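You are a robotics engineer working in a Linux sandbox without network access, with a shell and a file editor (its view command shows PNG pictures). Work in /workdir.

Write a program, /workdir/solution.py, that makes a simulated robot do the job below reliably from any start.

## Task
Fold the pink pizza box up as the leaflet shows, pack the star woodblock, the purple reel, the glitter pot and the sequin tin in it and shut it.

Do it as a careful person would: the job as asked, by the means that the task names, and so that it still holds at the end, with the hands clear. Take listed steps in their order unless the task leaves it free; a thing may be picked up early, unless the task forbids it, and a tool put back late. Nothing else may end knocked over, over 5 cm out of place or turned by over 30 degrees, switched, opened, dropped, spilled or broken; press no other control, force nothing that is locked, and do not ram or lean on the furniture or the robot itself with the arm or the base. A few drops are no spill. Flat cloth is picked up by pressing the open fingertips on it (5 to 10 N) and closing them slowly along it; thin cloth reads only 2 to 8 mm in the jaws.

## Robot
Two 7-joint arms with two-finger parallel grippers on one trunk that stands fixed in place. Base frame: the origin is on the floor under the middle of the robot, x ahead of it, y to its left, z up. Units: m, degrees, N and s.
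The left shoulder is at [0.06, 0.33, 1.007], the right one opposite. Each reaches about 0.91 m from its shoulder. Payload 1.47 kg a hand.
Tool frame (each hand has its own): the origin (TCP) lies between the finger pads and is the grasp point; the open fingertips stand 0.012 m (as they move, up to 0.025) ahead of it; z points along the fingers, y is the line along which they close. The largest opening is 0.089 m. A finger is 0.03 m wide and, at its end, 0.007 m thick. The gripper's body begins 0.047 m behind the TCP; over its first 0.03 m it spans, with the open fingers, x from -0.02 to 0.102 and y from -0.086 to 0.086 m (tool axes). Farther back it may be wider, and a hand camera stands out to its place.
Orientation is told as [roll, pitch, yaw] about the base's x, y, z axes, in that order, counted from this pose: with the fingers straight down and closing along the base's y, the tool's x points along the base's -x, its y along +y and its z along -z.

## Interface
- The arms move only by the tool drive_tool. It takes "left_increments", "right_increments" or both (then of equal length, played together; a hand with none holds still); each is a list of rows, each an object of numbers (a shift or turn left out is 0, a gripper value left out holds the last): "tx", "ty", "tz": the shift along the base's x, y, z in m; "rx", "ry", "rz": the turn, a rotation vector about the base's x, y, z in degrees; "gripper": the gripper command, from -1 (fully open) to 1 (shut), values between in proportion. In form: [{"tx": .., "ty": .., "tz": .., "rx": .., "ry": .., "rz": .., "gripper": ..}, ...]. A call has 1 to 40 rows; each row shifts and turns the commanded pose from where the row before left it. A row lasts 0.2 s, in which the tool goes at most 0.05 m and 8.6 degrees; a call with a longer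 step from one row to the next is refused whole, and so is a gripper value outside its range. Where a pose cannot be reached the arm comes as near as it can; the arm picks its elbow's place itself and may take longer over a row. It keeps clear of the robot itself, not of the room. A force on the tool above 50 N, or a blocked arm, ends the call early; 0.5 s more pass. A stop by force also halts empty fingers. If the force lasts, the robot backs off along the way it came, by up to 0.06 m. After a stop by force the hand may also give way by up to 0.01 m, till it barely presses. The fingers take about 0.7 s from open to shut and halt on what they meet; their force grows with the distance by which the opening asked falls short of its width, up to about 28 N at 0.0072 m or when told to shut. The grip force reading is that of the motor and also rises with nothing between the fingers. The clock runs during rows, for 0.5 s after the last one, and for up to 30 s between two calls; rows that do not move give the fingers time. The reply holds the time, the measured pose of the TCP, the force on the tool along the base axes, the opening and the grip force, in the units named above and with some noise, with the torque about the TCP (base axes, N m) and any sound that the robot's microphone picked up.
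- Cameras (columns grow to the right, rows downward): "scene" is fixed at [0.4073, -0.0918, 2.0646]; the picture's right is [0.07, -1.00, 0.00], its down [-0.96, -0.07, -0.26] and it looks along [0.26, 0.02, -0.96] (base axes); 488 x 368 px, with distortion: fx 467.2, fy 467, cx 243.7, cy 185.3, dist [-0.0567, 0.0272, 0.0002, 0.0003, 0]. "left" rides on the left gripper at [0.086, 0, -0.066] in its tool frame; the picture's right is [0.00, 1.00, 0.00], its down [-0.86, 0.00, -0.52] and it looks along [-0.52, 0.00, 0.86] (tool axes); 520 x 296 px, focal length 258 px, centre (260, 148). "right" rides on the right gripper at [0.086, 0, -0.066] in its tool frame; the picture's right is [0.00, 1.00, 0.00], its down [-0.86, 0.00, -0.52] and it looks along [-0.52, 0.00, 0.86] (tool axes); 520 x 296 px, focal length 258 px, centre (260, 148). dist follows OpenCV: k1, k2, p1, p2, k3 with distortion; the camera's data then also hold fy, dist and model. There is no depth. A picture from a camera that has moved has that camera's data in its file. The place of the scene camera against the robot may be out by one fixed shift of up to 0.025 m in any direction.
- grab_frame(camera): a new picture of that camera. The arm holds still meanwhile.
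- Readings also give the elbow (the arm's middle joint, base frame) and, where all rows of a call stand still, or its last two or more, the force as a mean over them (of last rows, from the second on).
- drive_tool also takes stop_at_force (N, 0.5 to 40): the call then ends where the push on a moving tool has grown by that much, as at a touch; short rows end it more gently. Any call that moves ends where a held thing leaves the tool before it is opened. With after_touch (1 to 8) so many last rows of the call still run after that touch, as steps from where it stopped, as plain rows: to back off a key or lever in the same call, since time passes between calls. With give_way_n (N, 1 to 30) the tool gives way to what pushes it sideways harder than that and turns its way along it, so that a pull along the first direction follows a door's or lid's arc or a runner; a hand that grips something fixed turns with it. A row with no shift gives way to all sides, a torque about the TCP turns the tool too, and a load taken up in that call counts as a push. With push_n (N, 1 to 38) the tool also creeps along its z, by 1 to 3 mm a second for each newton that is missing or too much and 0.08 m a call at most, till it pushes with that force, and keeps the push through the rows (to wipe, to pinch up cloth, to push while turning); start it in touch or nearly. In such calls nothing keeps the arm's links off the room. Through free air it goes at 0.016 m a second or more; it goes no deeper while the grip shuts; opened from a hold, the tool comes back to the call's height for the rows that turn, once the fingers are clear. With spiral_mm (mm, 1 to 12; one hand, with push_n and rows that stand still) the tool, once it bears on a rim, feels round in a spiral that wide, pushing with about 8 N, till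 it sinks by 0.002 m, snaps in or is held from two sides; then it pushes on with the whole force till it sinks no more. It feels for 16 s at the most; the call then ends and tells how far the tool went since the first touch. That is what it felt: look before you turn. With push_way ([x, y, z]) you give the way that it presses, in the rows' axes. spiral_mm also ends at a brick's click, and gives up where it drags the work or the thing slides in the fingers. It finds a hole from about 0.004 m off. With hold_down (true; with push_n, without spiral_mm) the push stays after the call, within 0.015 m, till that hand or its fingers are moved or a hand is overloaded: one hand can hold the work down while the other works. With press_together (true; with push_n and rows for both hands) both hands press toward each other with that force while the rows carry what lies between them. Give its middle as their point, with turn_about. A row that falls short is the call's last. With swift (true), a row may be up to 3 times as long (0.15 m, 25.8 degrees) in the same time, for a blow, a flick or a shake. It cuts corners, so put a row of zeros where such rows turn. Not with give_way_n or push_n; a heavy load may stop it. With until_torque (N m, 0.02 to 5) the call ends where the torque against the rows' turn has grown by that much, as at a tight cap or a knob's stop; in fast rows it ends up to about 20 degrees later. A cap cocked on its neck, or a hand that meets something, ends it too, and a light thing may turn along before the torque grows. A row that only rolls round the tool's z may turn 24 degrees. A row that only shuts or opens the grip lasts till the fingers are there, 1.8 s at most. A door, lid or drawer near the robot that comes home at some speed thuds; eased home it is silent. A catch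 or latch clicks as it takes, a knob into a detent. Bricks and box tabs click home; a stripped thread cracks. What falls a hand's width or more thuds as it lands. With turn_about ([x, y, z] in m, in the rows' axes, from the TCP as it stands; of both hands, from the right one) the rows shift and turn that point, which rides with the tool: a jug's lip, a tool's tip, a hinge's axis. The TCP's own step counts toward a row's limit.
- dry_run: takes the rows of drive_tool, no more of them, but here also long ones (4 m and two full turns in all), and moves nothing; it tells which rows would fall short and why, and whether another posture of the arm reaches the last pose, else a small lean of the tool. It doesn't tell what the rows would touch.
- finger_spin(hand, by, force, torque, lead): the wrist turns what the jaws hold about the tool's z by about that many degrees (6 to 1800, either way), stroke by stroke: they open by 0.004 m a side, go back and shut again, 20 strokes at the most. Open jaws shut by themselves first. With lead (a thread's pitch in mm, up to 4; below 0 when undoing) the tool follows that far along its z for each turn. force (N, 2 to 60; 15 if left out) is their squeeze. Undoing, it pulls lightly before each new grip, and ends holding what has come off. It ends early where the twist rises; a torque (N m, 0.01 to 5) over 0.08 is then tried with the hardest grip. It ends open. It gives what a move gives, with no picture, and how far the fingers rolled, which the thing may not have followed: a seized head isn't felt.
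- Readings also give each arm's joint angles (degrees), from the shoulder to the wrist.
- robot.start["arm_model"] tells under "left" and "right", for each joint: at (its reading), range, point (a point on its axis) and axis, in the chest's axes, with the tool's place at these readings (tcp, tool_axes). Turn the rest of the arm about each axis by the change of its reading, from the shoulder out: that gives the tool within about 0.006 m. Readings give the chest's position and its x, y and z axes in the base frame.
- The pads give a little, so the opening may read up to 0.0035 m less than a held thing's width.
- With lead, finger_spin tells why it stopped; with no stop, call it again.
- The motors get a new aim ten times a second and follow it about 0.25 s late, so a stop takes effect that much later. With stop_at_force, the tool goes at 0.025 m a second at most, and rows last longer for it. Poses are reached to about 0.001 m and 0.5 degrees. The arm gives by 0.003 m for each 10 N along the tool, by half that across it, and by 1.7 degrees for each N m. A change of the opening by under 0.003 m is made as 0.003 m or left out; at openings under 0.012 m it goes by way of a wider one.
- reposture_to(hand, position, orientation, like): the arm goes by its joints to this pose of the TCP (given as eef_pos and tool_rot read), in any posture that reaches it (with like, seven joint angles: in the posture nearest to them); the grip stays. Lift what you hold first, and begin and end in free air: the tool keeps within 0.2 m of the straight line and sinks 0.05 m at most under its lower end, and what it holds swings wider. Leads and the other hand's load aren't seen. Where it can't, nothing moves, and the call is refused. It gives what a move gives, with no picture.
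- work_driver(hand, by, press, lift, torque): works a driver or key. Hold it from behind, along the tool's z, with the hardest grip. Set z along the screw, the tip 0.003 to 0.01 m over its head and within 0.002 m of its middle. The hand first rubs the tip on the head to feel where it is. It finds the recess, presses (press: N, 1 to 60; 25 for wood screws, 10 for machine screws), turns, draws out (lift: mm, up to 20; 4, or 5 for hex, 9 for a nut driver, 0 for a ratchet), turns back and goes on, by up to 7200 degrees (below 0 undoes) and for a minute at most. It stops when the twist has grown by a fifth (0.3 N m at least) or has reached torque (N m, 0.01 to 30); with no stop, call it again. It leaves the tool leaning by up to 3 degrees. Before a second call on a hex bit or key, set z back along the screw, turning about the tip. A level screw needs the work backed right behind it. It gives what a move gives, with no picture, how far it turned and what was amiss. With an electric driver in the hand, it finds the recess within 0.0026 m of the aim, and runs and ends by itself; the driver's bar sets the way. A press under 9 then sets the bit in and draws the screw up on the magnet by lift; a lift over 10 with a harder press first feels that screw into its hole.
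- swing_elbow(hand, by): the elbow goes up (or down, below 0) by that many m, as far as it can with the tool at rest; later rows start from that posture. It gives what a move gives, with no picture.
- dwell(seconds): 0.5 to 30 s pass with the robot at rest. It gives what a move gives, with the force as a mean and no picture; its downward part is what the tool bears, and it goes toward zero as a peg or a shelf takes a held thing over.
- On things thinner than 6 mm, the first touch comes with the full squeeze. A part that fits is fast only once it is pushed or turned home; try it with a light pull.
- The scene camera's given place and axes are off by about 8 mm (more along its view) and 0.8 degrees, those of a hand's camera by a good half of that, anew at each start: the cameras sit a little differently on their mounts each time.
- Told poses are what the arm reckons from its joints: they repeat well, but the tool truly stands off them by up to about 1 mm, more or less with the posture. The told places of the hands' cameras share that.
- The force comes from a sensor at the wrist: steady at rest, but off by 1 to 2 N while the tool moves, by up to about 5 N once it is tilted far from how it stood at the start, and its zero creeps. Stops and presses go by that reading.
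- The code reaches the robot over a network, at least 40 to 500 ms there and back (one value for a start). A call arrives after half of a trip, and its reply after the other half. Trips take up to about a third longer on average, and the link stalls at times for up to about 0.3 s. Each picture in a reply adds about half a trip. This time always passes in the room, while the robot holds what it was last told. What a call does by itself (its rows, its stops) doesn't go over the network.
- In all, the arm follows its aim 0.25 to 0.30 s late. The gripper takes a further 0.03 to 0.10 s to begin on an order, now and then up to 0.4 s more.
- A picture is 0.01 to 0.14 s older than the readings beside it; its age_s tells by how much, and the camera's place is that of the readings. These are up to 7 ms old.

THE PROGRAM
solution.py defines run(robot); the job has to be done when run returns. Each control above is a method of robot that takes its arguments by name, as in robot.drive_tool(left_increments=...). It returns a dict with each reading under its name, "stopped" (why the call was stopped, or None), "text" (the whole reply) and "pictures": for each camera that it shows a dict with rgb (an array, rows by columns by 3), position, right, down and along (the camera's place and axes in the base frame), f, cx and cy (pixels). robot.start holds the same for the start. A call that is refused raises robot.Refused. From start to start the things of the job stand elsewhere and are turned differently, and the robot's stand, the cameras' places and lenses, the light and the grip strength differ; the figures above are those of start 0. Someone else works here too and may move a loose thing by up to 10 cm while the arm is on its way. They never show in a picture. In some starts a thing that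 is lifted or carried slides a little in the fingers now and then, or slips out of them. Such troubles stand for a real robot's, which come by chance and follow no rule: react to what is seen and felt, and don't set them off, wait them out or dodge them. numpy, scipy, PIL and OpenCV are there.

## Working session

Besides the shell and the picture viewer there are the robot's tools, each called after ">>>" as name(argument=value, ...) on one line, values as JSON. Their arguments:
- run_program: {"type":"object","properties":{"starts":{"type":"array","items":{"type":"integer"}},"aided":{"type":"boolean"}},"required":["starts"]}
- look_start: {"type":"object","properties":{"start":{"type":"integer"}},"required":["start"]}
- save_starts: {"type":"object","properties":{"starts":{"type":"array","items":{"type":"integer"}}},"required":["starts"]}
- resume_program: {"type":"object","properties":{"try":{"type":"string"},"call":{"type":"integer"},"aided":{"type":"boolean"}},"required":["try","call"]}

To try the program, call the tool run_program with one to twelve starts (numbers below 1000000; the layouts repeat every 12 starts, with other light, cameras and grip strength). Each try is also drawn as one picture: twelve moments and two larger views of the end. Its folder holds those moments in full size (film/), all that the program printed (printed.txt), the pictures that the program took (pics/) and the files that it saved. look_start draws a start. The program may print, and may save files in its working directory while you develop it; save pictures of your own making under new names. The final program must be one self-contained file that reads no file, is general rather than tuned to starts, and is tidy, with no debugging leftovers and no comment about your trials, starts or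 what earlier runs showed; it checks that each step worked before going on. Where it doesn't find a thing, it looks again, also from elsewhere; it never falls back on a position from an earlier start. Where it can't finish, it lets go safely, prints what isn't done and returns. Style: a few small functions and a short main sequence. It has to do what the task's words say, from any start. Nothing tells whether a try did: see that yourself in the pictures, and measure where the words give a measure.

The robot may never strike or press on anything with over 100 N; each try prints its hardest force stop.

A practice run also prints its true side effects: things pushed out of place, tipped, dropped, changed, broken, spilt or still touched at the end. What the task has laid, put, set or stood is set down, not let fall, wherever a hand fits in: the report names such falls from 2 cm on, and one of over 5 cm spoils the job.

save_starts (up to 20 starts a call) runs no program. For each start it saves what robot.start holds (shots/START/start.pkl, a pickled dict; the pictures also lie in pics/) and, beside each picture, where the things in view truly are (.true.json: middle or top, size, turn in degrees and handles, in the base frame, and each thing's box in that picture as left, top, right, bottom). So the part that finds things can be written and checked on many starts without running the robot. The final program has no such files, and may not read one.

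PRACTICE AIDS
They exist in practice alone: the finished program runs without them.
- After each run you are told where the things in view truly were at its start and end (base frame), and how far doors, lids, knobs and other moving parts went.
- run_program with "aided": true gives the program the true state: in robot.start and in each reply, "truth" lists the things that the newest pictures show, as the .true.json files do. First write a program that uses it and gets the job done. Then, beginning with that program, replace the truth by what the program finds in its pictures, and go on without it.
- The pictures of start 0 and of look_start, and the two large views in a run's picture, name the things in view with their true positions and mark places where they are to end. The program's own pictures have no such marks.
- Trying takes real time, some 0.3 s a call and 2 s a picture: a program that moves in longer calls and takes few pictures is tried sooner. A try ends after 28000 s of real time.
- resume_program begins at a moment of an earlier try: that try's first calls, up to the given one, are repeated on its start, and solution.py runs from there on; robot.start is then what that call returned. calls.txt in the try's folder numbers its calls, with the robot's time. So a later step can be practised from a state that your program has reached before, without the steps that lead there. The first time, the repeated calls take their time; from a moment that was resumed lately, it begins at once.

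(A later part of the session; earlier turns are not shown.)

```bash
cd /workdir && ls && ls runs | tail -5 && cat src/6_pack.py
```

```text
__pycache__
a.png
all_scene.png
b.png
dev
dev_old
leaf.png
pics
runs
shots
solution.py
src
start0
034_start1
035_start1
036_start1
037_start1
038_start1


# ---------------------------------------------------------------- packing and shutting

SLOTS = {'star woodblock': (32, -40), 'purple reel': (32, 28),
         'glitter pot': (-30, -34), 'sequin tin': (-30, 32)}
CARRY_HEIGHT = .049
EASY_REACH = .78


def things_on_table(job, view):
    return find_things(view, (job.edge, -.8), (job.edge + .55, .8), .002)


def close_up(hand, name, near):
    """Find a thing from straight above, following it if it has been moved."""
    for _ in range(3):
        outward = level(near - shoulder(hand.side))
        point = near - unit(outward) * .02
        view = hand.look_down(point, .24, azimuth(outward))
        seen = find_things(view, point - .16, point + .16, .001)
        if name not in seen:
            raise Failed(f'the {name} is not where it was')
        if length(seen[name][0] - near) < .02:
            return seen[name]
        near = seen[name][0]
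    raise Failed(f'the {name} does not stay in its place')


def grasp_pose(base, yaw, tilt, width):
    """The pose that holds a thing standing at base, the fingers leaning out along yaw."""
    tip = base + heading(yaw) * .006 * sin(tilt) + UP * (.004 + .015 * sin(tilt))
    return by_tip(tip, leaning(heading(yaw), tilt, heading(yaw)), width)


def least_tilt(hand, base, yaw):
    """How far the fingers have to lean for the wrist to be in reach."""
    return next((tilt for tilt in range(5, 56, 5)
                 if hand.reaches(*grasp_pose(base, yaw, tilt, .07)[:2])), None)


def choose_grasp(hand, name, middle, yaw, least=5):
    """The yaw, tilt and width to grasp with: square to the thing's sides where reach allows."""
    size, outward = THINGS[name][0], azimuth(middle - shoulder(hand.side))
    quarters = round((outward - yaw) / 90)
    square = yaw + 90 * quarters if name in ('star woodblock', 'sequin tin') else outward
    for yaw in sweep(square, outward, 5):
        tilt = least_tilt(hand, middle, yaw)
        if tilt:
            break
    return yaw, max(tilt or 55, least), size[1 - quarters % 2] * MM


def pick(job, hand, name, near, least=5):
    """Grasp a thing; gives its place and the grasp's yaw and tilt."""
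    middle, yaw = close_up(hand, name, near)
    middle[2] += .003 * (abs(job.box.local(middle)[:2]) < 80).all()
    yaw, tilt, width = choose_grasp(hand, name, middle, yaw, least)
    position, R, opening = grasp_pose(middle, yaw, tilt, width + .028)
    hand.travel((position + UP * .05, R, opening), .1)
    seen = find_things(job.view(hand.side), middle - .1, middle + .1, .001)
    if name not in seen or length(seen[name][0] - middle) > .012:
        raise Failed(f'the {name} has been moved')
    hand.travel((position, R, opening), 0)
    hand.jaws(0.)
    if not width - .012 < hand.opening < width + .016:
        raise Failed(f'the {name} is not between the fingers')
    return middle, yaw, tilt


def carry(hand, places, tilt, height):
    """Take what is held through (place, yaw) pairs, low over the table, and set it down."""
    width = hand.opening

    def pose(place, yaw, lift):
        return grasp_pose(place + UP * lift, yaw, tilt, width)[:2] + (None,)

    hand.follow([pose(*places[0], .008)], .005, carrying=True)
    hand.follow([pose(place, yaw, TABLE + height - place[2]) for place, yaw in places]
                + [pose(*places[-1], .02)], .025, carrying=True)
    if hand.opening < .012:
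        raise Failed('it slipped out of the fingers')
    if not hand.follow([pose(*places[-1], -.006)], .003, carrying=True, stop_at_force=3):
        hand.follow([pose(*places[-1], .04), pose(*places[0], .04)], .02)
        raise Failed('there is nothing to set it on')
    hand.jaws(hand.opening + .008)
    hand.shift(UP * .012, .006)


def in_the_way(job, points, shift):
    """Whether the blank sweeps over these points on its slide, and whether later work does."""
    outline = np.concatenate([job.box.at(*RIMS[name][0][::3].T[:, :, None]) for name in PANELS])
    swept = np.concatenate([outline + shift * t for t in np.linspace(0, 1, 12)])
    hull = cv2.convexHull(np.float32(swept[:, :2] / MM))
    gap = np.array([-cv2.pointPolygonTest(hull, (x / MM, y / MM), True) for x, y, _ in points])
    circle = length(points[:, :2] - (job.edge + .04, 0)) < .3
    return gap < 35, circle | (points[:, 0] < job.edge + .085)


def free_spot(job, view, hand, start, shift):
    """The nearest bare place in easy reach that is out of the way, for good if there is one."""
    rgb, points = view.plan((job.edge, -.7), (job.edge + .45, .7), .003, 0)
    classes = colour_classes(rgb, .003)
    bare = cv2.erode(np.uint8(classes['table'] & classes['even']), disc(17), borderValue=0)
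    spots = points[::3, ::3][bare[::3, ::3] > 0]
    spots = spots[hand.distance(spots) < EASY_REACH - .04]
    now, later = in_the_way(job, spots, shift)
    _, soon = in_the_way(job, spots * (1, .95, 1) - (.012, 0, 0), shift)
    cost = length(spots - start) + (later | soon) + 10 * now
    if not (cost < 10).any():
        raise Failed('there is no free place on the table')
    return spots[np.argmin(cost)]


def clear_way(job, sliding):
    """Set aside the things that lie in the way of the slide, or else of the folding."""
    for _ in range(2 * len(THINGS)):
        view = find_box(job)
        shift = way_to_work(job, 'side')
        for name, (middle, _) in things_on_table(job, view).items():
            hand = job.nearest_hand(middle)
            now, later = in_the_way(job, middle[None], shift)
            if now[0] if sliding else later[0] or hand.distance(middle) > EASY_REACH:
                break
        else:
            return
        spot = free_spot(job, view, hand, middle, shift)
        middle, yaw, tilt = pick(job, hand, name, middle, 20)
        outward = azimuth(spot - shoulder(hand.side))
        carry(hand, [(middle, yaw), (spot, outward)], tilt, .035)
    raise Failed('things still lie in the way')


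def packed_things(job):
    """The things that lie well inside the box, seen from above."""
    job.lid_hand.rest()
    view = job.front_hand.look_down(job.box.at(-45, 0), .27)
    seen = find_things(view, job.box.origin - .2, job.box.origin + .2, .001)
    return {name for name, (middle, _) in seen.items()
            if (abs(job.box.local(middle)[:2]) + THINGS[name][0][0] / 2 < 68).all()}


def seek(job, name):
    """Where a thing is, by the scene camera or else from above with either hand."""
    seen = things_on_table(job, find_box(job))
    for hand in job.hands:
        for x, y in ((.1, .05), (.25, .15), (.1, .35), (.25, .45)):
            if name not in seen:
                point = np.array([job.edge + x, y * SIDE[hand.side], 0])
                seen = things_on_table(job, hand.look_down(point, .36))
        hand.rest()
    if name not in seen:
        raise Failed(f'the {name} is not to be seen')
    return seen[name][0]


def pack(job, name):
    """Put a thing in its place in the box, going round the open lid rather than over it."""
    near = seek(job, name)
    inspect(job, job.front_hand, 0, .33)
    job.front_hand.rest()
    box, hand = job.box, job.nearest_hand(near)
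    slot, square = box.at(*SLOTS[name], 3), azimuth(box.ex)
    round_lid = [box.at(185, 330), box.at(185, 40)] if box.local(near)[1] > 60 else []
    least = max(least_tilt(hand, place, square) or 55 for place in round_lid + [slot])
    middle, yaw, tilt = pick(job, hand, name, near, least)
    way = [place for place in round_lid if box.local(place)[1] < box.local(middle)[1]]
    carry(hand, [(middle, yaw)] + [(place, square) for place in way + [slot]], tilt, CARRY_HEIGHT)
    hand.rest()
    if name not in packed_things(job):
        raise Failed(f'the {name} is not in the box')


def on_cover(box, angle, radius):
    """A point on the outside of the lid, which turns with the back wall until that stands."""
    if angle <= 90:
        return on_lid(box, 0, 38.5 + radius, angle, -1.5), lid_axes(box, angle)[1]
    return on_panel(box.at(0, 86.5, 40), box.ey, UP, radius, angle)


def shut(job):
    """Bring the lid over with one hand while the other steadies the box and tucks the flap in."""
    inspect(job, job.front_hand, 0, .33)
    box, front, back = job.box, job.front_hand, job.lid_hand
    lid = box.angles['back wall'] + box.angles['lid']

    def lifting(angle):
        return touching(*on_cover(box, angle, 146), leaning(-box.ey, 48, box.ex))

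    def lowering(angle):
        behind = box.at(0, np.interp(angle, (135, 163), (94, 88.5)), 33)
        return spanning(behind, on_cover(box, angle, 67)[0], box.ex)

    def tucking(y, z, tilt):
        R = leaning(box.ey, tilt, -box.ey)
        return by_tip(box.at(0, y, z) + R[:, 0] * .015, R, 0.)

    front.travel(by_tip(box.at(0, -78, 56), leaning(box.ey, 25, box.ex), 0.))
    front.hold_down(12)
    start, R, _ = lifting(max(lid - 14, 8))
    back.travel((start + box.ey * .05, R, 0.), .19)
    back.follow([lifting(a) for a in sweep(max(lid - 14, 8), 135, 4)], .012, pause=1)
    back.follow([lowering(135)], .008, pause=1)
    front.pressing = False
    front.shift(UP * .022, .004)
    front.shift(UP * .01 - box.ey * .08)
    front.travel(tucking(-125, 30, 15), .09)
    front.follow([tucking(-88.5, 30, 15)], .005)
    back.follow([lowering(a) for a in sweep(135, 163, 4)], .006, pause=1)
    front.follow([tucking(-92, 34, 15), tucking(-92, 46, 10), tucking(-76.5, 45, 5)], .003, pause=1)
    back.follow([lowering(a) for a in sweep(163, 175, 2)], .002, pause=1)
    front.follow([tucking(-95, 45, 5), tucking(-95, 75, 0), tucking(-61, 75, 0)], .008)
    front.touch_down(.045)
    front.press(8, [{}] * 10)
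    back.shift(UP * .03, .004)
    back.rest()
    job.call('dwell', seconds=10)
    front.release()
    job.box = box.changed(angles={'back wall': 88, 'lid': 92, 'flap': 85})
    angles = inspect(job, front, -40, .28, [('lid', 30, 100)])
    if angles['back wall'] + angles['lid'] < 174:
        raise Failed('the lid does not stay down')
```

```bash
cd /workdir && cat src/1_geometry.py src/3_hand.py src/7_main.py
```

```text
"""Fold the pink pizza box as its leaflet shows, pack four things in it and shut it.

The card is too thin to be taken off the table top, so each first fold is begun from
below, where that part of the blank juts out over the table's edge. One hand holds the
box down while the other creases. Lengths on the box are in mm, all others in m.
"""
import re

import cv2
import numpy as np
from scipy.spatial.transform import Rotation

MM = 1e-3
UP = np.array([0., 0., 1.])
TABLE = .74
OPEN = .0889
SIDE = {'left': 1, 'right': -1}
FINGERS_DOWN = np.diag([-1., 1., -1.])
WRIST_BEHIND, WRIST_ASIDE = .247, .076  # the wrist joint, from the TCP
ARM_REACH = .638  # from the shoulder to the wrist joint
HAND_CAMERA = np.array([.086, 0., -.066])
HAND_CAMERA_TILT = 31.2

# size in mm, the colour that tells the thing, and the least share of it in its top
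THINGS = {'purple reel': ((50, 50, 20), 'purple', .1),
          'sequin tin': ((45, 35, 20), 'green', .3),
          'glitter pot': ((37, 37, 25), 'gold', .15),
          'star woodblock': ((36, 34, 25), 'pale', .5)}


class Failed(Exception):
    """A step did not do what it should."""


# ---------------------------------------------------------------- geometry

def sin(degrees):
    return np.sin(np.radians(degrees))


def cos(degrees):
    return np.cos(np.radians(degrees))


def wrap(degrees):
    return (degrees + 180) % 360 - 180


def length(v):
    return np.linalg.norm(v, axis=-1)


def unit(v):
    return v / np.maximum(length(v), 1e-9)[..., None]


def level(v):
    return v * (1, 1, 0)


def azimuth(v):
    return np.degrees(np.arctan2(v[1], v[0]))


def heading(degrees):
    return np.array([cos(degrees), sin(degrees), 0.])


def turned(rotation_vector):
    return Rotation.from_rotvec(rotation_vector, degrees=True).as_matrix()


def turn_between(R0, R1):
    return Rotation.from_matrix(R1 @ R0.T).as_rotvec(degrees=True)


def sweep(first, last, step=8):
    return np.linspace(first, last, int(np.ceil(abs(last - first) / step)) + 1)


def shoulder(side):
    return np.array([.06, .33 * SIDE[side], 1.007])


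def aim(along, camera):
    """Tool axes with the fingers along one direction and the hand's camera toward another."""
    z = unit(along)
    x = unit(camera - z * (z @ camera))
    return np.stack([x, np.cross(z, x), z], axis=1)


def leaning(toward, tilt, camera):
    return aim(unit(toward) * sin(tilt) - UP * cos(tilt), camera)


def lean_and_yaw(R):
    lean = unit(np.cross(-UP, R[:, 2])) * np.degrees(np.arccos(np.clip(-R[2, 2], -1, 1)))
    return lean, azimuth(turned(-lean) @ R[:, 0])


def tip_ahead(opening):
    """How far the fingertips stand ahead of the TCP."""
    return np.sqrt(.055 ** 2 - (opening / 2 - .009) ** 2) - .030


def by_tip(tip, R, opening):
    """The pose (position, axes, opening) that has the middle of the fingertips at tip."""
    return tip - R[:, 2] * tip_ahead(opening), R, opening


def touching(point, push, R, opening=0., finger=None):
    """The pose in which the shut fingers, or the one on that side, meet a face at point."""
    signs = (-1, 1) if finger is None else (np.sign(R[:, 1] @ finger),)
    profile = ((0, 0), (7, 0), (13, -10))
    corners = [(x, s * y, z) for x in (-15, 15) for s in signs for y, z in profile]
    tip = point - push * max(np.array(corners) @ R.T @ push) * MM
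    return by_tip(tip - R[:, 1] * np.mean(signs) * opening / 2, R, opening)


def spanning(first, second, camera):
    """The pose that has one fingertip at each of two points."""
    along = np.cross(camera, second - first)
    return by_tip((first + second) / 2, aim(-along * np.sign(along[2]), camera),
                  length(second - first))


# ---------------------------------------------------------------- the box

def blank():
    """Each panel's parent, the way it points from its crease, and its outline, lying flat.

    x runs across the blank and y toward the lid. An outline begins and ends on its crease.
    """
    def mirrored(*half):
        return list(half) + [(-x, y) for x, y in reversed(half)]

    panels = {
        'floor': (None, None, mirrored((81.5, -86.5), (81.5, 86.5))),
        'front wall': ('floor', (0, -1), mirrored((83, -86.5), (83, -125))),
        'wall top': ('front wall', (0, -1), mirrored((79.5, -125), (79.5, -131))),
        'inner wall': ('wall top', (0, -1), mirrored(
            (79.5, -131), (76.5, -168), (63, -168), (63, -171), (27, -171), (27, -168))),
        'back wall': ('floor', (0, 1), mirrored((81, 86.5), (81, 125))),
        'lid': ('back wall', (0, 1), mirrored((77, 125), (77, 288))),
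        'flap': ('lid', (0, 1), mirrored((71.5, 288), (60, 318))),
    }
    for s in (-1, 1):
        for name, parent, out, outline in (
                ('side', 'floor', (s, 0),
                 [(81.5, -83.5), (120, -83.5), (120, 83.5), (81.5, 83.5)]),
                ('front ear', ('side', s), (0, -1),
                 [(118, -83.5), (118, -114), (108.5, -132.5), (85, -132.5), (85, -83.5)]),
                ('back ear', ('side', s), (0, 1),
                 [(118, 83.5), (118, 108.5), (107, 128.5), (85, 128.5), (85, 83.5)]),
                ('wing', 'lid', (s, 0),
                 [(77, 131), (89, 135.5), (99, 146), (107, 163), (107, 269.5), (77, 281)])):
            panels[name, s] = (parent, out, [(s * x, y) for x, y in outline])
    return {name: (parent, out, np.array(outline, float))
            for name, (parent, out, outline) in panels.items()}


PANELS = blank()


def rim(name):
    """Points round a panel, the outward direction at each, and whether the card is cut there."""
    outline = PANELS[name][2]
    following = np.roll(outline, -1, axis=0)
    winding = np.sign(np.sum(outline[:, 0] * following[:, 1] - outline[:, 1] * following[:, 0]))
    creases = [other[[0, -1]] for parent, _, other in PANELS.values() if parent == name]
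    rows = []
    for i, (a, b) in enumerate(zip(outline, following)):
        along = unit(b - a)
        out = winding * np.array([along[1], -along[0]])
        creased = i == len(outline) - 1 or any(abs((c - a) @ out).max() < .1 for c in creases)
        count = int(length(b - a) // 5)
        rows += [(*(a + (b - a) * (k + .5) / count), *out, not creased) for k in range(count)]
    rows = np.array(rows)
    return rows[:, :2], rows[:, 2:4], rows[:, 4] > 0


RIMS = {name: rim(name) for name in PANELS}


class Box:
    """Where the box lies and how far each of its panels is folded."""

    def __init__(self, origin, yaw, mirror=1, angles=None):
        self.origin = level(origin) + UP * TABLE
        self.yaw = yaw
        self.mirror = mirror
        self.angles = dict(angles or dict.fromkeys(PANELS, 0.))
        self.ex = heading(yaw) * mirror
        self.ey = heading(yaw + 90)

    def changed(self, shift=0., turn=0., angles=()):
        return Box(self.origin + shift, self.yaw + turn, self.mirror,
                   {**self.angles, **dict(angles)})

    def at(self, x, y, z=0):
        return self.origin + (self.ex * x + self.ey * y + UP * z) * MM

    def local(self, point):
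        return (point - self.origin) @ np.array([self.ex, self.ey, UP]).T / MM

    def frame(self, name):
        """A panel's axes, and where the flat blank's origin gets to with it, mid-card."""
        parent, out, outline = PANELS[name]
        if parent is None:
            return np.stack([self.ex, self.ey, UP], axis=1), self.at(0, 0, 1.5)
        axes, origin = self.frame(parent)
        crease = np.append(outline[0], 0) * MM
        folded = axes @ turned(np.array([out[1], -out[0], 0]) * self.angles[name])
        return folded, origin + (axes - folded) @ crease

    def faces(self, eye):
        """Each panel's axes, and the origin of the face that it turns to that point."""
        for name in PANELS:
            axes, origin = self.frame(name)
            toward = axes[:, 2] * np.sign((eye - origin) @ axes[:, 2])
            yield name, axes[:, :2].T * MM, origin + toward * 1.5 * MM, toward


# ---------------------------------------------------------------- moving

class Job:
    """The robot, its latest readings, and what is known of the table."""

    def __init__(self, robot):
        self.robot, self.reading = robot, robot.start
        self.hands = [Hand(self, side) for side in SIDE]
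        self.errors = {camera: np.zeros(6) for camera in ('scene', *SIDE)}
        self.box = Box(np.zeros(3), 0)
        self.edge = None
        self.clicks = 0

    def call(self, control, **arguments):
        try:
            reply = getattr(self.robot, control)(**arguments)
        except self.robot.Refused as refusal:
            raise Failed(f'{control} was refused: {refusal}') from None
        if 'left_eef_pos' in reply:
            self.reading = reply
        self.clicks += sum(heard.count('click') for heard in re.findall('heard.*', reply['text']))
        return reply

    def view(self, camera):
        picture = self.call('grab_frame', camera=camera)['pictures'][camera]
        return View(camera, picture, self.errors)

    def nearest_hand(self, point):
        return min(self.hands, key=lambda hand: hand.distance(point))

    @property
    def front_hand(self):
        return self.nearest_hand(-self.box.ey)

    @property
    def lid_hand(self):
        return self.nearest_hand(self.box.ey)


class Hand:
    """One arm. A pose is the TCP's position, the tool's axes and an opening (None: as it is)."""

    def __init__(self, job, side):
        self.job, self.side = job, side
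        self.asked = self.opening
        self.pressing = self.resting = False

    @property
    def opening(self):
        return self.job.reading[self.side + '_opening']

    @property
    def force(self):
        return np.array(self.job.reading[self.side + '_ft_force'])

    @property
    def position(self):
        return np.array(self.job.reading[self.side + '_eef_pos'])

    @property
    def axes(self):
        angles = self.job.reading[self.side + '_tool_rot']
        return Rotation.from_euler('xyz', angles, degrees=True).as_matrix() @ FINGERS_DOWN

    @property
    def tip(self):
        return self.position + self.axes[:, 2] * tip_ahead(self.opening)

    def distance(self, point):
        return length(level(point - shoulder(self.side)))

    def reaches(self, position, R):
        wrist = (position - shoulder(self.side)) @ R - (0, 0, WRIST_BEHIND)
        return np.hypot(wrist[2], length(wrist[:2]) - WRIST_ASIDE) < ARM_REACH

    def drive(self, rows, **options):
        self.resting = False
        return self.job.call('drive_tool', **{self.side + '_increments': rows}, **options)

    def rows(self, way, step):
        """The rows that lead through the poses, each with the pose at which it ends."""
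        p, R, w = self.position, self.axes, self.asked
        rows = []
        for q, Q, v in way:
            v, turn = w if v is None else v, turn_between(R, Q)
            count = int(np.ceil(max(1, length(q - p) / step, length(turn) / 8.3)))
            for t in np.arange(1, count + 1) / count:
                row = dict(zip(('tx', 'ty', 'tz', 'rx', 'ry', 'rz'),
                               (np.append(q - p, turn) / count).tolist()))
                if v != w:
                    row['gripper'] = gripper(w + (v - w) * t)
                rows.append((row, (p + (q - p) * t, turned(turn * t) @ R, w + (v - w) * t)))
            p, R, w = q, Q, v
        return rows

    def follow(self, way, step=.045, pause=0, carrying=False, **options):
        """Go through the poses. Tells whether a stop_at_force ended it; other stops are faults."""
        while way:
            rows = self.rows(way, step)
            done = min(len(rows), 40 - pause)
            still = [{}] * pause * (done == len(rows))
            reply = self.drive([row for row, _ in rows[:done]] + still, **options)
            if reply['stopped']:
                row = re.search(r'row (\d+)', reply['text'])
                done = min(done, int(row.group(1))) if row else done
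            self.asked = rows[max(done - 1, 0)][1][2]
            if 'held thing' in (reply['stopped'] or ''):
                if carrying:
                    raise Failed('it slipped out of the fingers')
            elif reply['stopped']:
                if 'stop_at_force' in options:
                    return True
                raise Failed(f'the {self.side} hand was stopped: {reply["stopped"]}')
            way = [pose for _, pose in rows[max(done, 1):]]
        return False

    def shift(self, by, step=.045, **options):
        return self.follow([(self.position + by, self.axes, None)], step, **options)

    def jaws(self, opening):
        self.asked = opening
        self.drive([{'gripper': gripper(opening)}])

    def travel(self, goal, over=.13):
        """Go up, across at that height over the table and down, the last of it by touch."""
        target, R, opening = goal
        (lean0, yaw0), (lean1, yaw1) = lean_and_yaw(self.axes), lean_and_yaw(R)
        start, end = (p + UP * max(0, TABLE + over - p[2]) for p in (self.position, target))
        out0, out1 = (azimuth(p - shoulder(self.side)) for p in (start, end))
        yaw0, yaw1 = out0 + wrap(yaw0 - out0), out1 + wrap(yaw1 - out1)
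        swing = np.hypot(yaw1 - yaw0, length(lean1 - lean0))
        count = int(np.ceil(max(1, length(end - start) / .044, swing / 8)))
        way = [(start, self.axes, None)] + [
            (start + (end - start) * t,
             turned(lean0 + (lean1 - lean0) * t) @ aim(-UP, heading(yaw0 + (yaw1 - yaw0) * t)),
             opening) for t in np.arange(1, count + 1) / count]
        guarded = min(end[2] - target[2], max(.015, TABLE + .055 - target[2]))
        self.follow(way + [(target + UP * guarded, R, opening)])
        for _ in range(2):
            if length(self.position - target) > .0012:
                if self.follow([goal], .005, stop_at_force=10):
                    raise Failed(f'something is in the way of the {self.side} hand')
        if length(self.position - target) > .004 or length(turn_between(self.axes, R)) > 2.5:
            raise Failed(f'the {self.side} hand cannot reach its place')

    def touch_down(self, depth=.025):
        if not self.shift(-UP * depth, .004, stop_at_force=3):
            raise Failed(f'the {self.side} hand felt nothing under it')

    def press(self, force, rows=({},) * 6, keep=False):
        self.pressing = True
        self.drive(list(rows), push_n=force, push_way=[0, 0, -1], hold_down=keep)

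    def hold_down(self, force):
        """Press on what lies under the fingers and keep doing so, with no push sideways."""
        self.touch_down()
        self.press(force, keep=True)
        ease = self.rows([(self.position + level(self.force) * .0007, self.axes, None)], .003)
        self.press(force, [row for row, _ in ease], keep=True)

    def release(self):
        if self.pressing:
            self.pressing = False
            self.shift(UP * .012, .004)
            self.shift(UP * .06)

    def rest(self):
        """Go to the side, out of the scene camera's view, into a plain posture."""
        if self.resting:
            return
        self.release()
        if self.position[2] < TABLE + .2:
            self.shift(UP * (TABLE + .22 - self.position[2]))
        home = np.array([.3, .42 * SIDE[self.side], TABLE + .24])
        try:
            self.job.call('reposture_to', hand=self.side, position=home.tolist(),
                          orientation=[0, 0, 180], like=[0, -40, 0, 145, 0, 75, 0])
        except Failed:
            self.travel((home, aim(-UP, heading(0)), None), .24)
        self.resting = True

    def look_down(self, point, height, yaw=0):
        """A picture from straight above a point, or as near as the arm gets, fingers shut."""
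        R = leaning(heading(yaw), HAND_CAMERA_TILT, heading(yaw))
        goal = level(point) + UP * (TABLE + height) - R @ HAND_CAMERA
        while not self.reaches(goal, R):
            goal -= unit(level(goal - shoulder(self.side))) * .005
        self.travel((goal, R, 0.), height - .1)
        self.drive([{}])
        return self.job.view(self.side)


def gripper(opening):
    return float(np.clip(1 - 2 * opening / OPEN, -1, 1))


# ---------------------------------------------------------------- the job

def back_off(job):
    """Set down what is held, let go and take both hands clear of the table."""
    for hand in sorted(job.hands, key=lambda hand: hand.pressing):
        if not hand.resting and not hand.pressing:
            if hand.asked == 0 and hand.opening > .015:
                hand.shift(-UP * (hand.tip[2] - TABLE), .004, stop_at_force=3)
            if hand.asked == 0 and hand.opening > .001:
                hand.jaws(min(hand.opening + .015, OPEN))
            if hand.tip[2] < TABLE + .01 and hand.tip[0] < (job.edge or 0) + .01:
                hand.shift(-hand.axes[:, 2] * .04, .01, stop_at_force=15)
        hand.rest()


def attempt(job, what, step, *arguments, tries=4):
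    """Do a step; if it goes wrong, take the hands away, find the box anew and do it again."""
    for count in range(tries):
        try:
            if count:
                back_off(job)
                find_box(job)
            return step(job, *arguments)
        except Failed as trouble:
            print(f'{what}: {trouble}')
    raise Failed(what)


def survey(job):
    find_box(job)
    calibrate(job, [job.nearest_hand(job.box.at(0, BALANCE))])
    job.box = Box(job.box.origin, job.box.yaw, -np.sign(cos(job.box.yaw)))


def lay_out(job):
    clear_way(job, sliding=True)
    bring(job, 'side')
    calibrate(job, job.hands)


def fold_box(job):
    attempt(job, 'folding the first side', fold_side, 1)
    attempt(job, 'making room', clear_way, False, tries=6)
    attempt(job, 'turning the blank', turn_round, job.front_hand, 90 - 90 * job.box.mirror)
    attempt(job, 'folding the second side', fold_side, -1)
    for s in (-1, 1):
        attempt(job, 'folding the front ears', fold_ear, 'front ear', s)
    attempt(job, 'raising the front wall', raise_front)
    attempt(job, 'locking the front wall', lock_front)
    for s in (-1, 1):
        attempt(job, 'folding the back ears', fold_ear, 'back ear', s)
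    attempt(job, 'raising the back wall', raise_back)
    for s in (-1, 1, 0):
        attempt(job, 'folding the wings and the flap', start_crease, s)
    attempt(job, 'creasing the wings and the flap', finish_creases)


def run(robot):
    job = Job(robot)
    try:
        attempt(job, 'finding the blank', survey)
        attempt(job, 'bringing the blank to the edge', lay_out, tries=6)
        attempt(job, 'making room', clear_way, False, tries=6)
        fold_box(job)
        for name in SLOTS:
            attempt(job, f'packing the {name}', pack, name, tries=6)
        attempt(job, 'shutting the box', shut)
        print('The box is folded, packed and shut.')
    except Failed as step:
        print(f'Not done: {step}, and what comes after it.')
    try:
        back_off(job)
    except Failed as trouble:
        print(f'The hands are not clear: {trouble}')
```

```bash
cd /workdir && cat src/2_vision.py
```

```text
# ---------------------------------------------------------------- seeing

class View:
    """A picture with its camera. The mounting error is a turn (degrees) and a shift (mm)."""

    def __init__(self, camera, picture, errors):
        self.camera, self.picture, self.errors = camera, picture, errors
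        self.rgb = np.asarray(picture['rgb'], np.float32)
        self.pink = cv2.GaussianBlur(self.rgb @ np.float32([1, -2, 1]), (0, 0), .7)
        self.given = np.array([picture[axis] for axis in ('right', 'down', 'along')], float).T
        self.eye = np.array(picture['position'], float)

    def pixels(self, points, nudge=0.):
        error, lens = self.errors[self.camera] + nudge, self.picture
        seen = ((points - self.eye) @ self.given - error[3:] * MM) @ turned(error[:3])
        x, y = np.moveaxis(seen[..., :2] / np.maximum(seen[..., 2:], .02), -1, 0).clip(-3, 3)
        k1, k2, p1, p2, k3 = lens.get('dist', np.zeros(5))
        r = np.minimum(x * x + y * y, 1)
        gain = 1 + r * (k1 + r * (k2 + r * k3))
        u = lens['f'] * (x * gain + 2 * p1 * x * y + p2 * (r + 2 * x * x)) + lens['cx']
        v = lens.get('fy', lens['f']) * (y * gain + 2 * p2 * x * y + p1 * (r + 2 * y * y))
        return np.stack([u, v + lens['cy']], axis=-1) - .5

    def shows(self, pixels, margin=2):
        far = np.array(self.pink.shape[::-1]) - 1 - margin
        return ((pixels > margin) & (pixels < far)).all(axis=-1)

    def plan(self, low, high, step, height):
        """The picture redrawn on a level grid, and the grid's points."""
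        x, y = np.meshgrid(*(np.arange(a, b, step) for a, b in zip(low[:2], high)), indexing='ij')
        points = np.dstack([x, y, np.full_like(x, TABLE + height)])
        return sample(self.rgb, self.pixels(points)), points


def sample(image, pixels):
    return cv2.remap(image, pixels.astype(np.float32), None, cv2.INTER_LINEAR)


def filled(shape, outlines):
    mask = np.zeros(shape, np.uint8)
    for outline in outlines:
        cv2.fillPoly(mask, [np.round(outline * 8).astype(np.int32)], 1, shift=3)
    return mask.astype(np.float32)


def disc(radius):
    return cv2.getStructuringElement(cv2.MORPH_ELLIPSE, (2 * round(radius) + 1,) * 2)


def rim_points(box, view):
    faces = box.faces(view.eye)
    return np.concatenate([origin + RIMS[name][0] @ axes for name, axes, origin, _ in faces])


RIM_PANEL = np.concatenate([[i] * len(RIMS[name][0]) for i, name in enumerate(PANELS)])
RIM_IS_CUT = np.concatenate([RIMS[name][2] for name in PANELS])


def expected_edges(box, view):
    """The rim points' pixels and outward normals, and at which of them the pink should end."""
    faces, points = list(box.faces(view.eye)), rim_points(box, view)
    outward = np.concatenate([RIMS[name][1] @ axes for name, axes, _, _ in faces])
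    onward = np.concatenate([RIMS[name][1][:, ::-1] * (1, -1) @ axes for name, axes, _, _ in faces])
    pixels = view.pixels(points)
    normals = unit(view.pixels(points + onward) - pixels)[:, ::-1] * (1, -1)
    normals *= np.sign(np.sum(normals * (view.pixels(points + outward) - pixels), 1))[:, None]
    visible, covered = view.shows(pixels), np.zeros(len(points), bool)
    for i, (name, axes, origin, toward) in enumerate(faces):
        mask = filled(view.pink.shape, [view.pixels(origin + PANELS[name][2] @ axes)])
        over = sample(mask, np.stack([pixels, pixels + 2 * normals])) > .5
        visible &= ~(over[0] & ((points - origin) @ toward < -2 * MM) & (RIM_PANEL != i))
        covered |= over[1]
    return pixels, normals, visible & (RIM_IS_CUT | ~covered)


def pink_drop(view, pixels, normals, offsets):
    """How sharply the pink ends at each offset along each normal; about 1 at the card's edge."""
    spots = pixels[:, None] + normals[:, None] * offsets[:, None]
    drop = 0
    for aside in (-1, 0, 1):
        beside = spots + aside * normals[:, None, ::-1] * (1, -1)
        drop += (sample(view.pink, beside - normals[:, None])
                 - sample(view.pink, beside + normals[:, None])) / 3
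    table, card = np.percentile(view.pink, (20, 98))
    return drop * view.shows(spots) / (.5 * max(card - table, 40))


def find_edges(box, view, reach):
    """The rim points that have an edge within that many pixels, their normals, and those edges."""
    pixels, normals, expected = expected_edges(box, view)
    offsets = np.arange(-reach, reach + .1, .25)
    drop = pink_drop(view, pixels, normals, offsets)
    best = np.argmax(drop * (1 - .4 * abs(offsets) / reach), axis=1)
    found = expected & (drop[np.arange(len(best)), best] > .35) & (abs(offsets[best]) < reach)
    return found, normals[found], (pixels + normals * offsets[best, None])[found], expected


POSE_NOISE = 4  # px; the arm's own error shifts all the edges of a picture alike


def fit(box, views, calibrate=False, reaches=(10, 6, 3, 2, 2)):
    """Move the box and its bent panels onto the edges in the pictures; or the cameras too.

    Gives the box and the share of its edges that were found.
    """
    bent = [name for name in PANELS if box.angles[name]]
    cameras = sorted({view.camera for view in views}) if calibrate else []
    spread = np.concatenate([[50, 50, 20], [4] * len(bent)] + [
        np.repeat((.5, 12) if camera == 'scene' else (.3, 4), 3) / POSE_NOISE for camera in cameras])

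    def model(change):
        angles = {name: box.angles[name] + d for name, d in zip(bent, change[3:])}
        nudges = dict(zip(cameras, change[3 + len(bent):].reshape(-1, 6)))
        return box.changed(change[:3] * MM, change[2], angles), nudges

    def misses(change, edges):
        trial, nudges = model(change)
        return np.concatenate([
            np.sum((view.pixels(rim_points(trial, view)[found], nudges.get(view.camera, 0.))
                    - spots) * normals, axis=1)
            for view, (found, normals, spots, _) in zip(views, edges)])

    bends = np.zeros(3 + len(bent))
    for reach in reaches:
        edges = [find_edges(box, view, reach) for view in views]
        change = np.zeros(len(spread))
        miss = misses(change, edges)
        slope = np.stack([misses(.01 * d, edges) - miss for d in np.eye(len(spread))], 1) / .01
        so_far = np.concatenate([bends] + [views[0].errors[camera] for camera in cameras])
        for _ in range(8):
            weighted = slope.T / (1 + ((miss + slope @ change) / (reach / 4)) ** 2)
            change = -np.linalg.solve(weighted @ slope + np.diag(spread ** -2.),
                                      weighted @ miss + so_far / spread ** 2)
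        box, nudges = model(change)
        bends += change[:len(bends)]
        for camera, nudge in nudges.items():
            views[0].errors[camera] += nudge
    return box, sum(e[0].sum() for e in edges) / max(sum(e[3].sum() for e in edges), 1)


def scan_fold(box, view, name, low, high):
    """The box with that panel at the angle, within the range, that best explains the picture."""
    def support(angle):
        pixels, normals, expected = expected_edges(box.changed(angles={name: angle}), view)
        drop = pink_drop(view, pixels, normals, np.array([-1., 0., 1.])).max(axis=1)
        return np.sum(drop.clip(0, 1)[expected] - .25)

    return box.changed(angles={name: max(sweep(low, high, 2), key=support)})


def search_box(box, view):
    """Fit the box, folded as it is, to the largest patch of pink in the picture."""
    threshold = np.mean(np.percentile(view.pink, (20, 98)))
    pink = cv2.morphologyEx(np.uint8(view.pink > threshold), cv2.MORPH_CLOSE, disc(1))
    count, labels, stats, middles = cv2.connectedComponentsWithStats(pink)
    if count < 2:
        return box, 0.
    largest = 1 + np.argmax(stats[1:, cv2.CC_STAT_AREA])

    def drawn(trial):
        return filled(pink.shape, [view.pixels(origin + PANELS[name][2] @ axes)
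                                   for name, axes, origin, _ in trial.faces(view.eye)]) > 0

    def centred(trial):
        for _ in range(3):
            middle = np.argwhere(drawn(trial)).mean(axis=0)[::-1]
            pixels = view.pixels(trial.origin + np.eye(3) * (1, 1, 0) * MM)
            shift = np.linalg.solve((pixels[:2] - pixels[2]).T, middles[largest] - middle)
            trial = trial.changed(np.append(shift, 0) * MM)
        return trial

    ahead = view.eye + view.given[:, 2] * (TABLE - view.eye[2]) / view.given[2, 2]
    trials = [centred(box.changed(ahead - box.origin, turn)) for turn in range(0, 360, 6)]
    trials.sort(key=lambda trial: np.sum(drawn(trial) ^ (labels == largest)))
    other_way = next(trial for trial in trials if abs(wrap(trial.yaw - trials[0].yaw)) > 90)
    return max((fit(trial, [view]) for trial in (trials[0], other_way)), key=lambda f: f[1])


def find_table_edge(view, box):
    """The x of the table's near edge: the line along y across which the colour changes most."""
    middle = box.at(0, 70)
    rgb, points = view.plan(middle - (.32, .45, 0), middle + (-.03, .45, 0), MM, 0)
    colour = cv2.blur(np.log(rgb + 4), (9, 1))
    step = length(colour[6:] - colour[:-6]) * (rgb[6:].min(axis=2) * rgb[:-6].min(axis=2) > 0)
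    profile = np.sort(step, axis=1)[:, :step.shape[1] * 6 // 10].mean(axis=1)
    return points[3 + np.argmax(cv2.blur(profile, (1, 3))), 0, 0]


def colour_classes(rgb, step):
    """Sort a plan's pixels by brightness, greenness and blueness against the bare table."""
    tones = np.log(rgb + 4) @ np.float32([[1 / 3, -.5, -1], [1 / 3, 1, 0], [1 / 3, -.5, 1]])
    tones = cv2.GaussianBlur(tones, (0, 0), 1)
    brown = (tones[..., 0] > 4.2) & (abs(tones[..., 1] - .03) < .09) & (tones[..., 2] < -.2)
    usual = np.median(tones[brown], axis=0) if brown.any() else np.float32([5, .03, -.4])
    like = np.float32(abs(tones - usual) < (.4, .06, .12)).min(axis=2, keepdims=True)
    window = (round(.12 / step),) * 2
    local = ((cv2.blur(tones * like, window) + .02 * usual)
             / (cv2.blur(like, window)[..., None] + .02))
    bright, green, blue = np.moveaxis(tones - local, 2, 0)
    card = (green < -.06) & (blue < .33)
    lit = (bright > -.75) & ~card
    even = cv2.morphologyEx(tones, cv2.MORPH_GRADIENT, disc(2)).max(axis=2) < .13
    return {'table': lit & (abs(green) < .09) & (abs(blue) < .15) & (bright < .2),
            'even': even,
            'card': card,
            'purple': lit & (green < -.2),
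            'green': lit & (green > .15) & (blue > .05) & (bright < .2),
            'gold': lit & (green > .1) & (blue < .05),
            'pale': lit & (bright > .1) & (bright + blue > .3)}


def find_things(view, low, high, step):
    """The things in a part of the picture: each one's middle, and the yaw of its long side."""
    rgb, points = view.plan(low, high, step, .022)
    classes = colour_classes(rgb, step)
    odd = np.uint8(classes['purple'] | classes['green'] | classes['gold'] | classes['pale'])
    odd = cv2.morphologyEx(odd, cv2.MORPH_CLOSE, disc(.003 / step))
    outlines, _ = cv2.findContours(odd, cv2.RETR_LIST, cv2.CHAIN_APPROX_SIMPLE)
    found = []
    for outline in outlines:
        if not .018 < np.sqrt(cv2.contourArea(outline)) * step < .09:
            continue
        blob = cv2.morphologyEx(filled(odd.shape, [outline]), cv2.MORPH_OPEN, disc(.006 / step))
        inside, around = blob > 0, cv2.dilate(blob, disc(.014 / step)) > cv2.dilate(blob, disc(3))
        if not inside.any() or (classes['table'] | classes['card'])[around].mean() < .5:
            continue
        name = next((name for name, (_, colour, share) in THINGS.items()
                     if classes[colour][inside].mean() > share), None)
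        corners = cv2.boxPoints(cv2.minAreaRect(np.float32(points[inside][:, :2] / MM)))
        long, short = sorted(np.diff(corners[:3], axis=0), key=length, reverse=True)
        if name:
            misfit = abs(np.log(np.array([length(long), length(short)]) / THINGS[name][0][:2]))
            found.append((misfit.max(), name, level(points[inside].mean(axis=0)) + UP * TABLE,
                          azimuth(long)))
    found.sort(key=lambda thing: -thing[0])
    return {name: (middle, yaw) for misfit, name, middle, yaw in found if misfit < .5}
```

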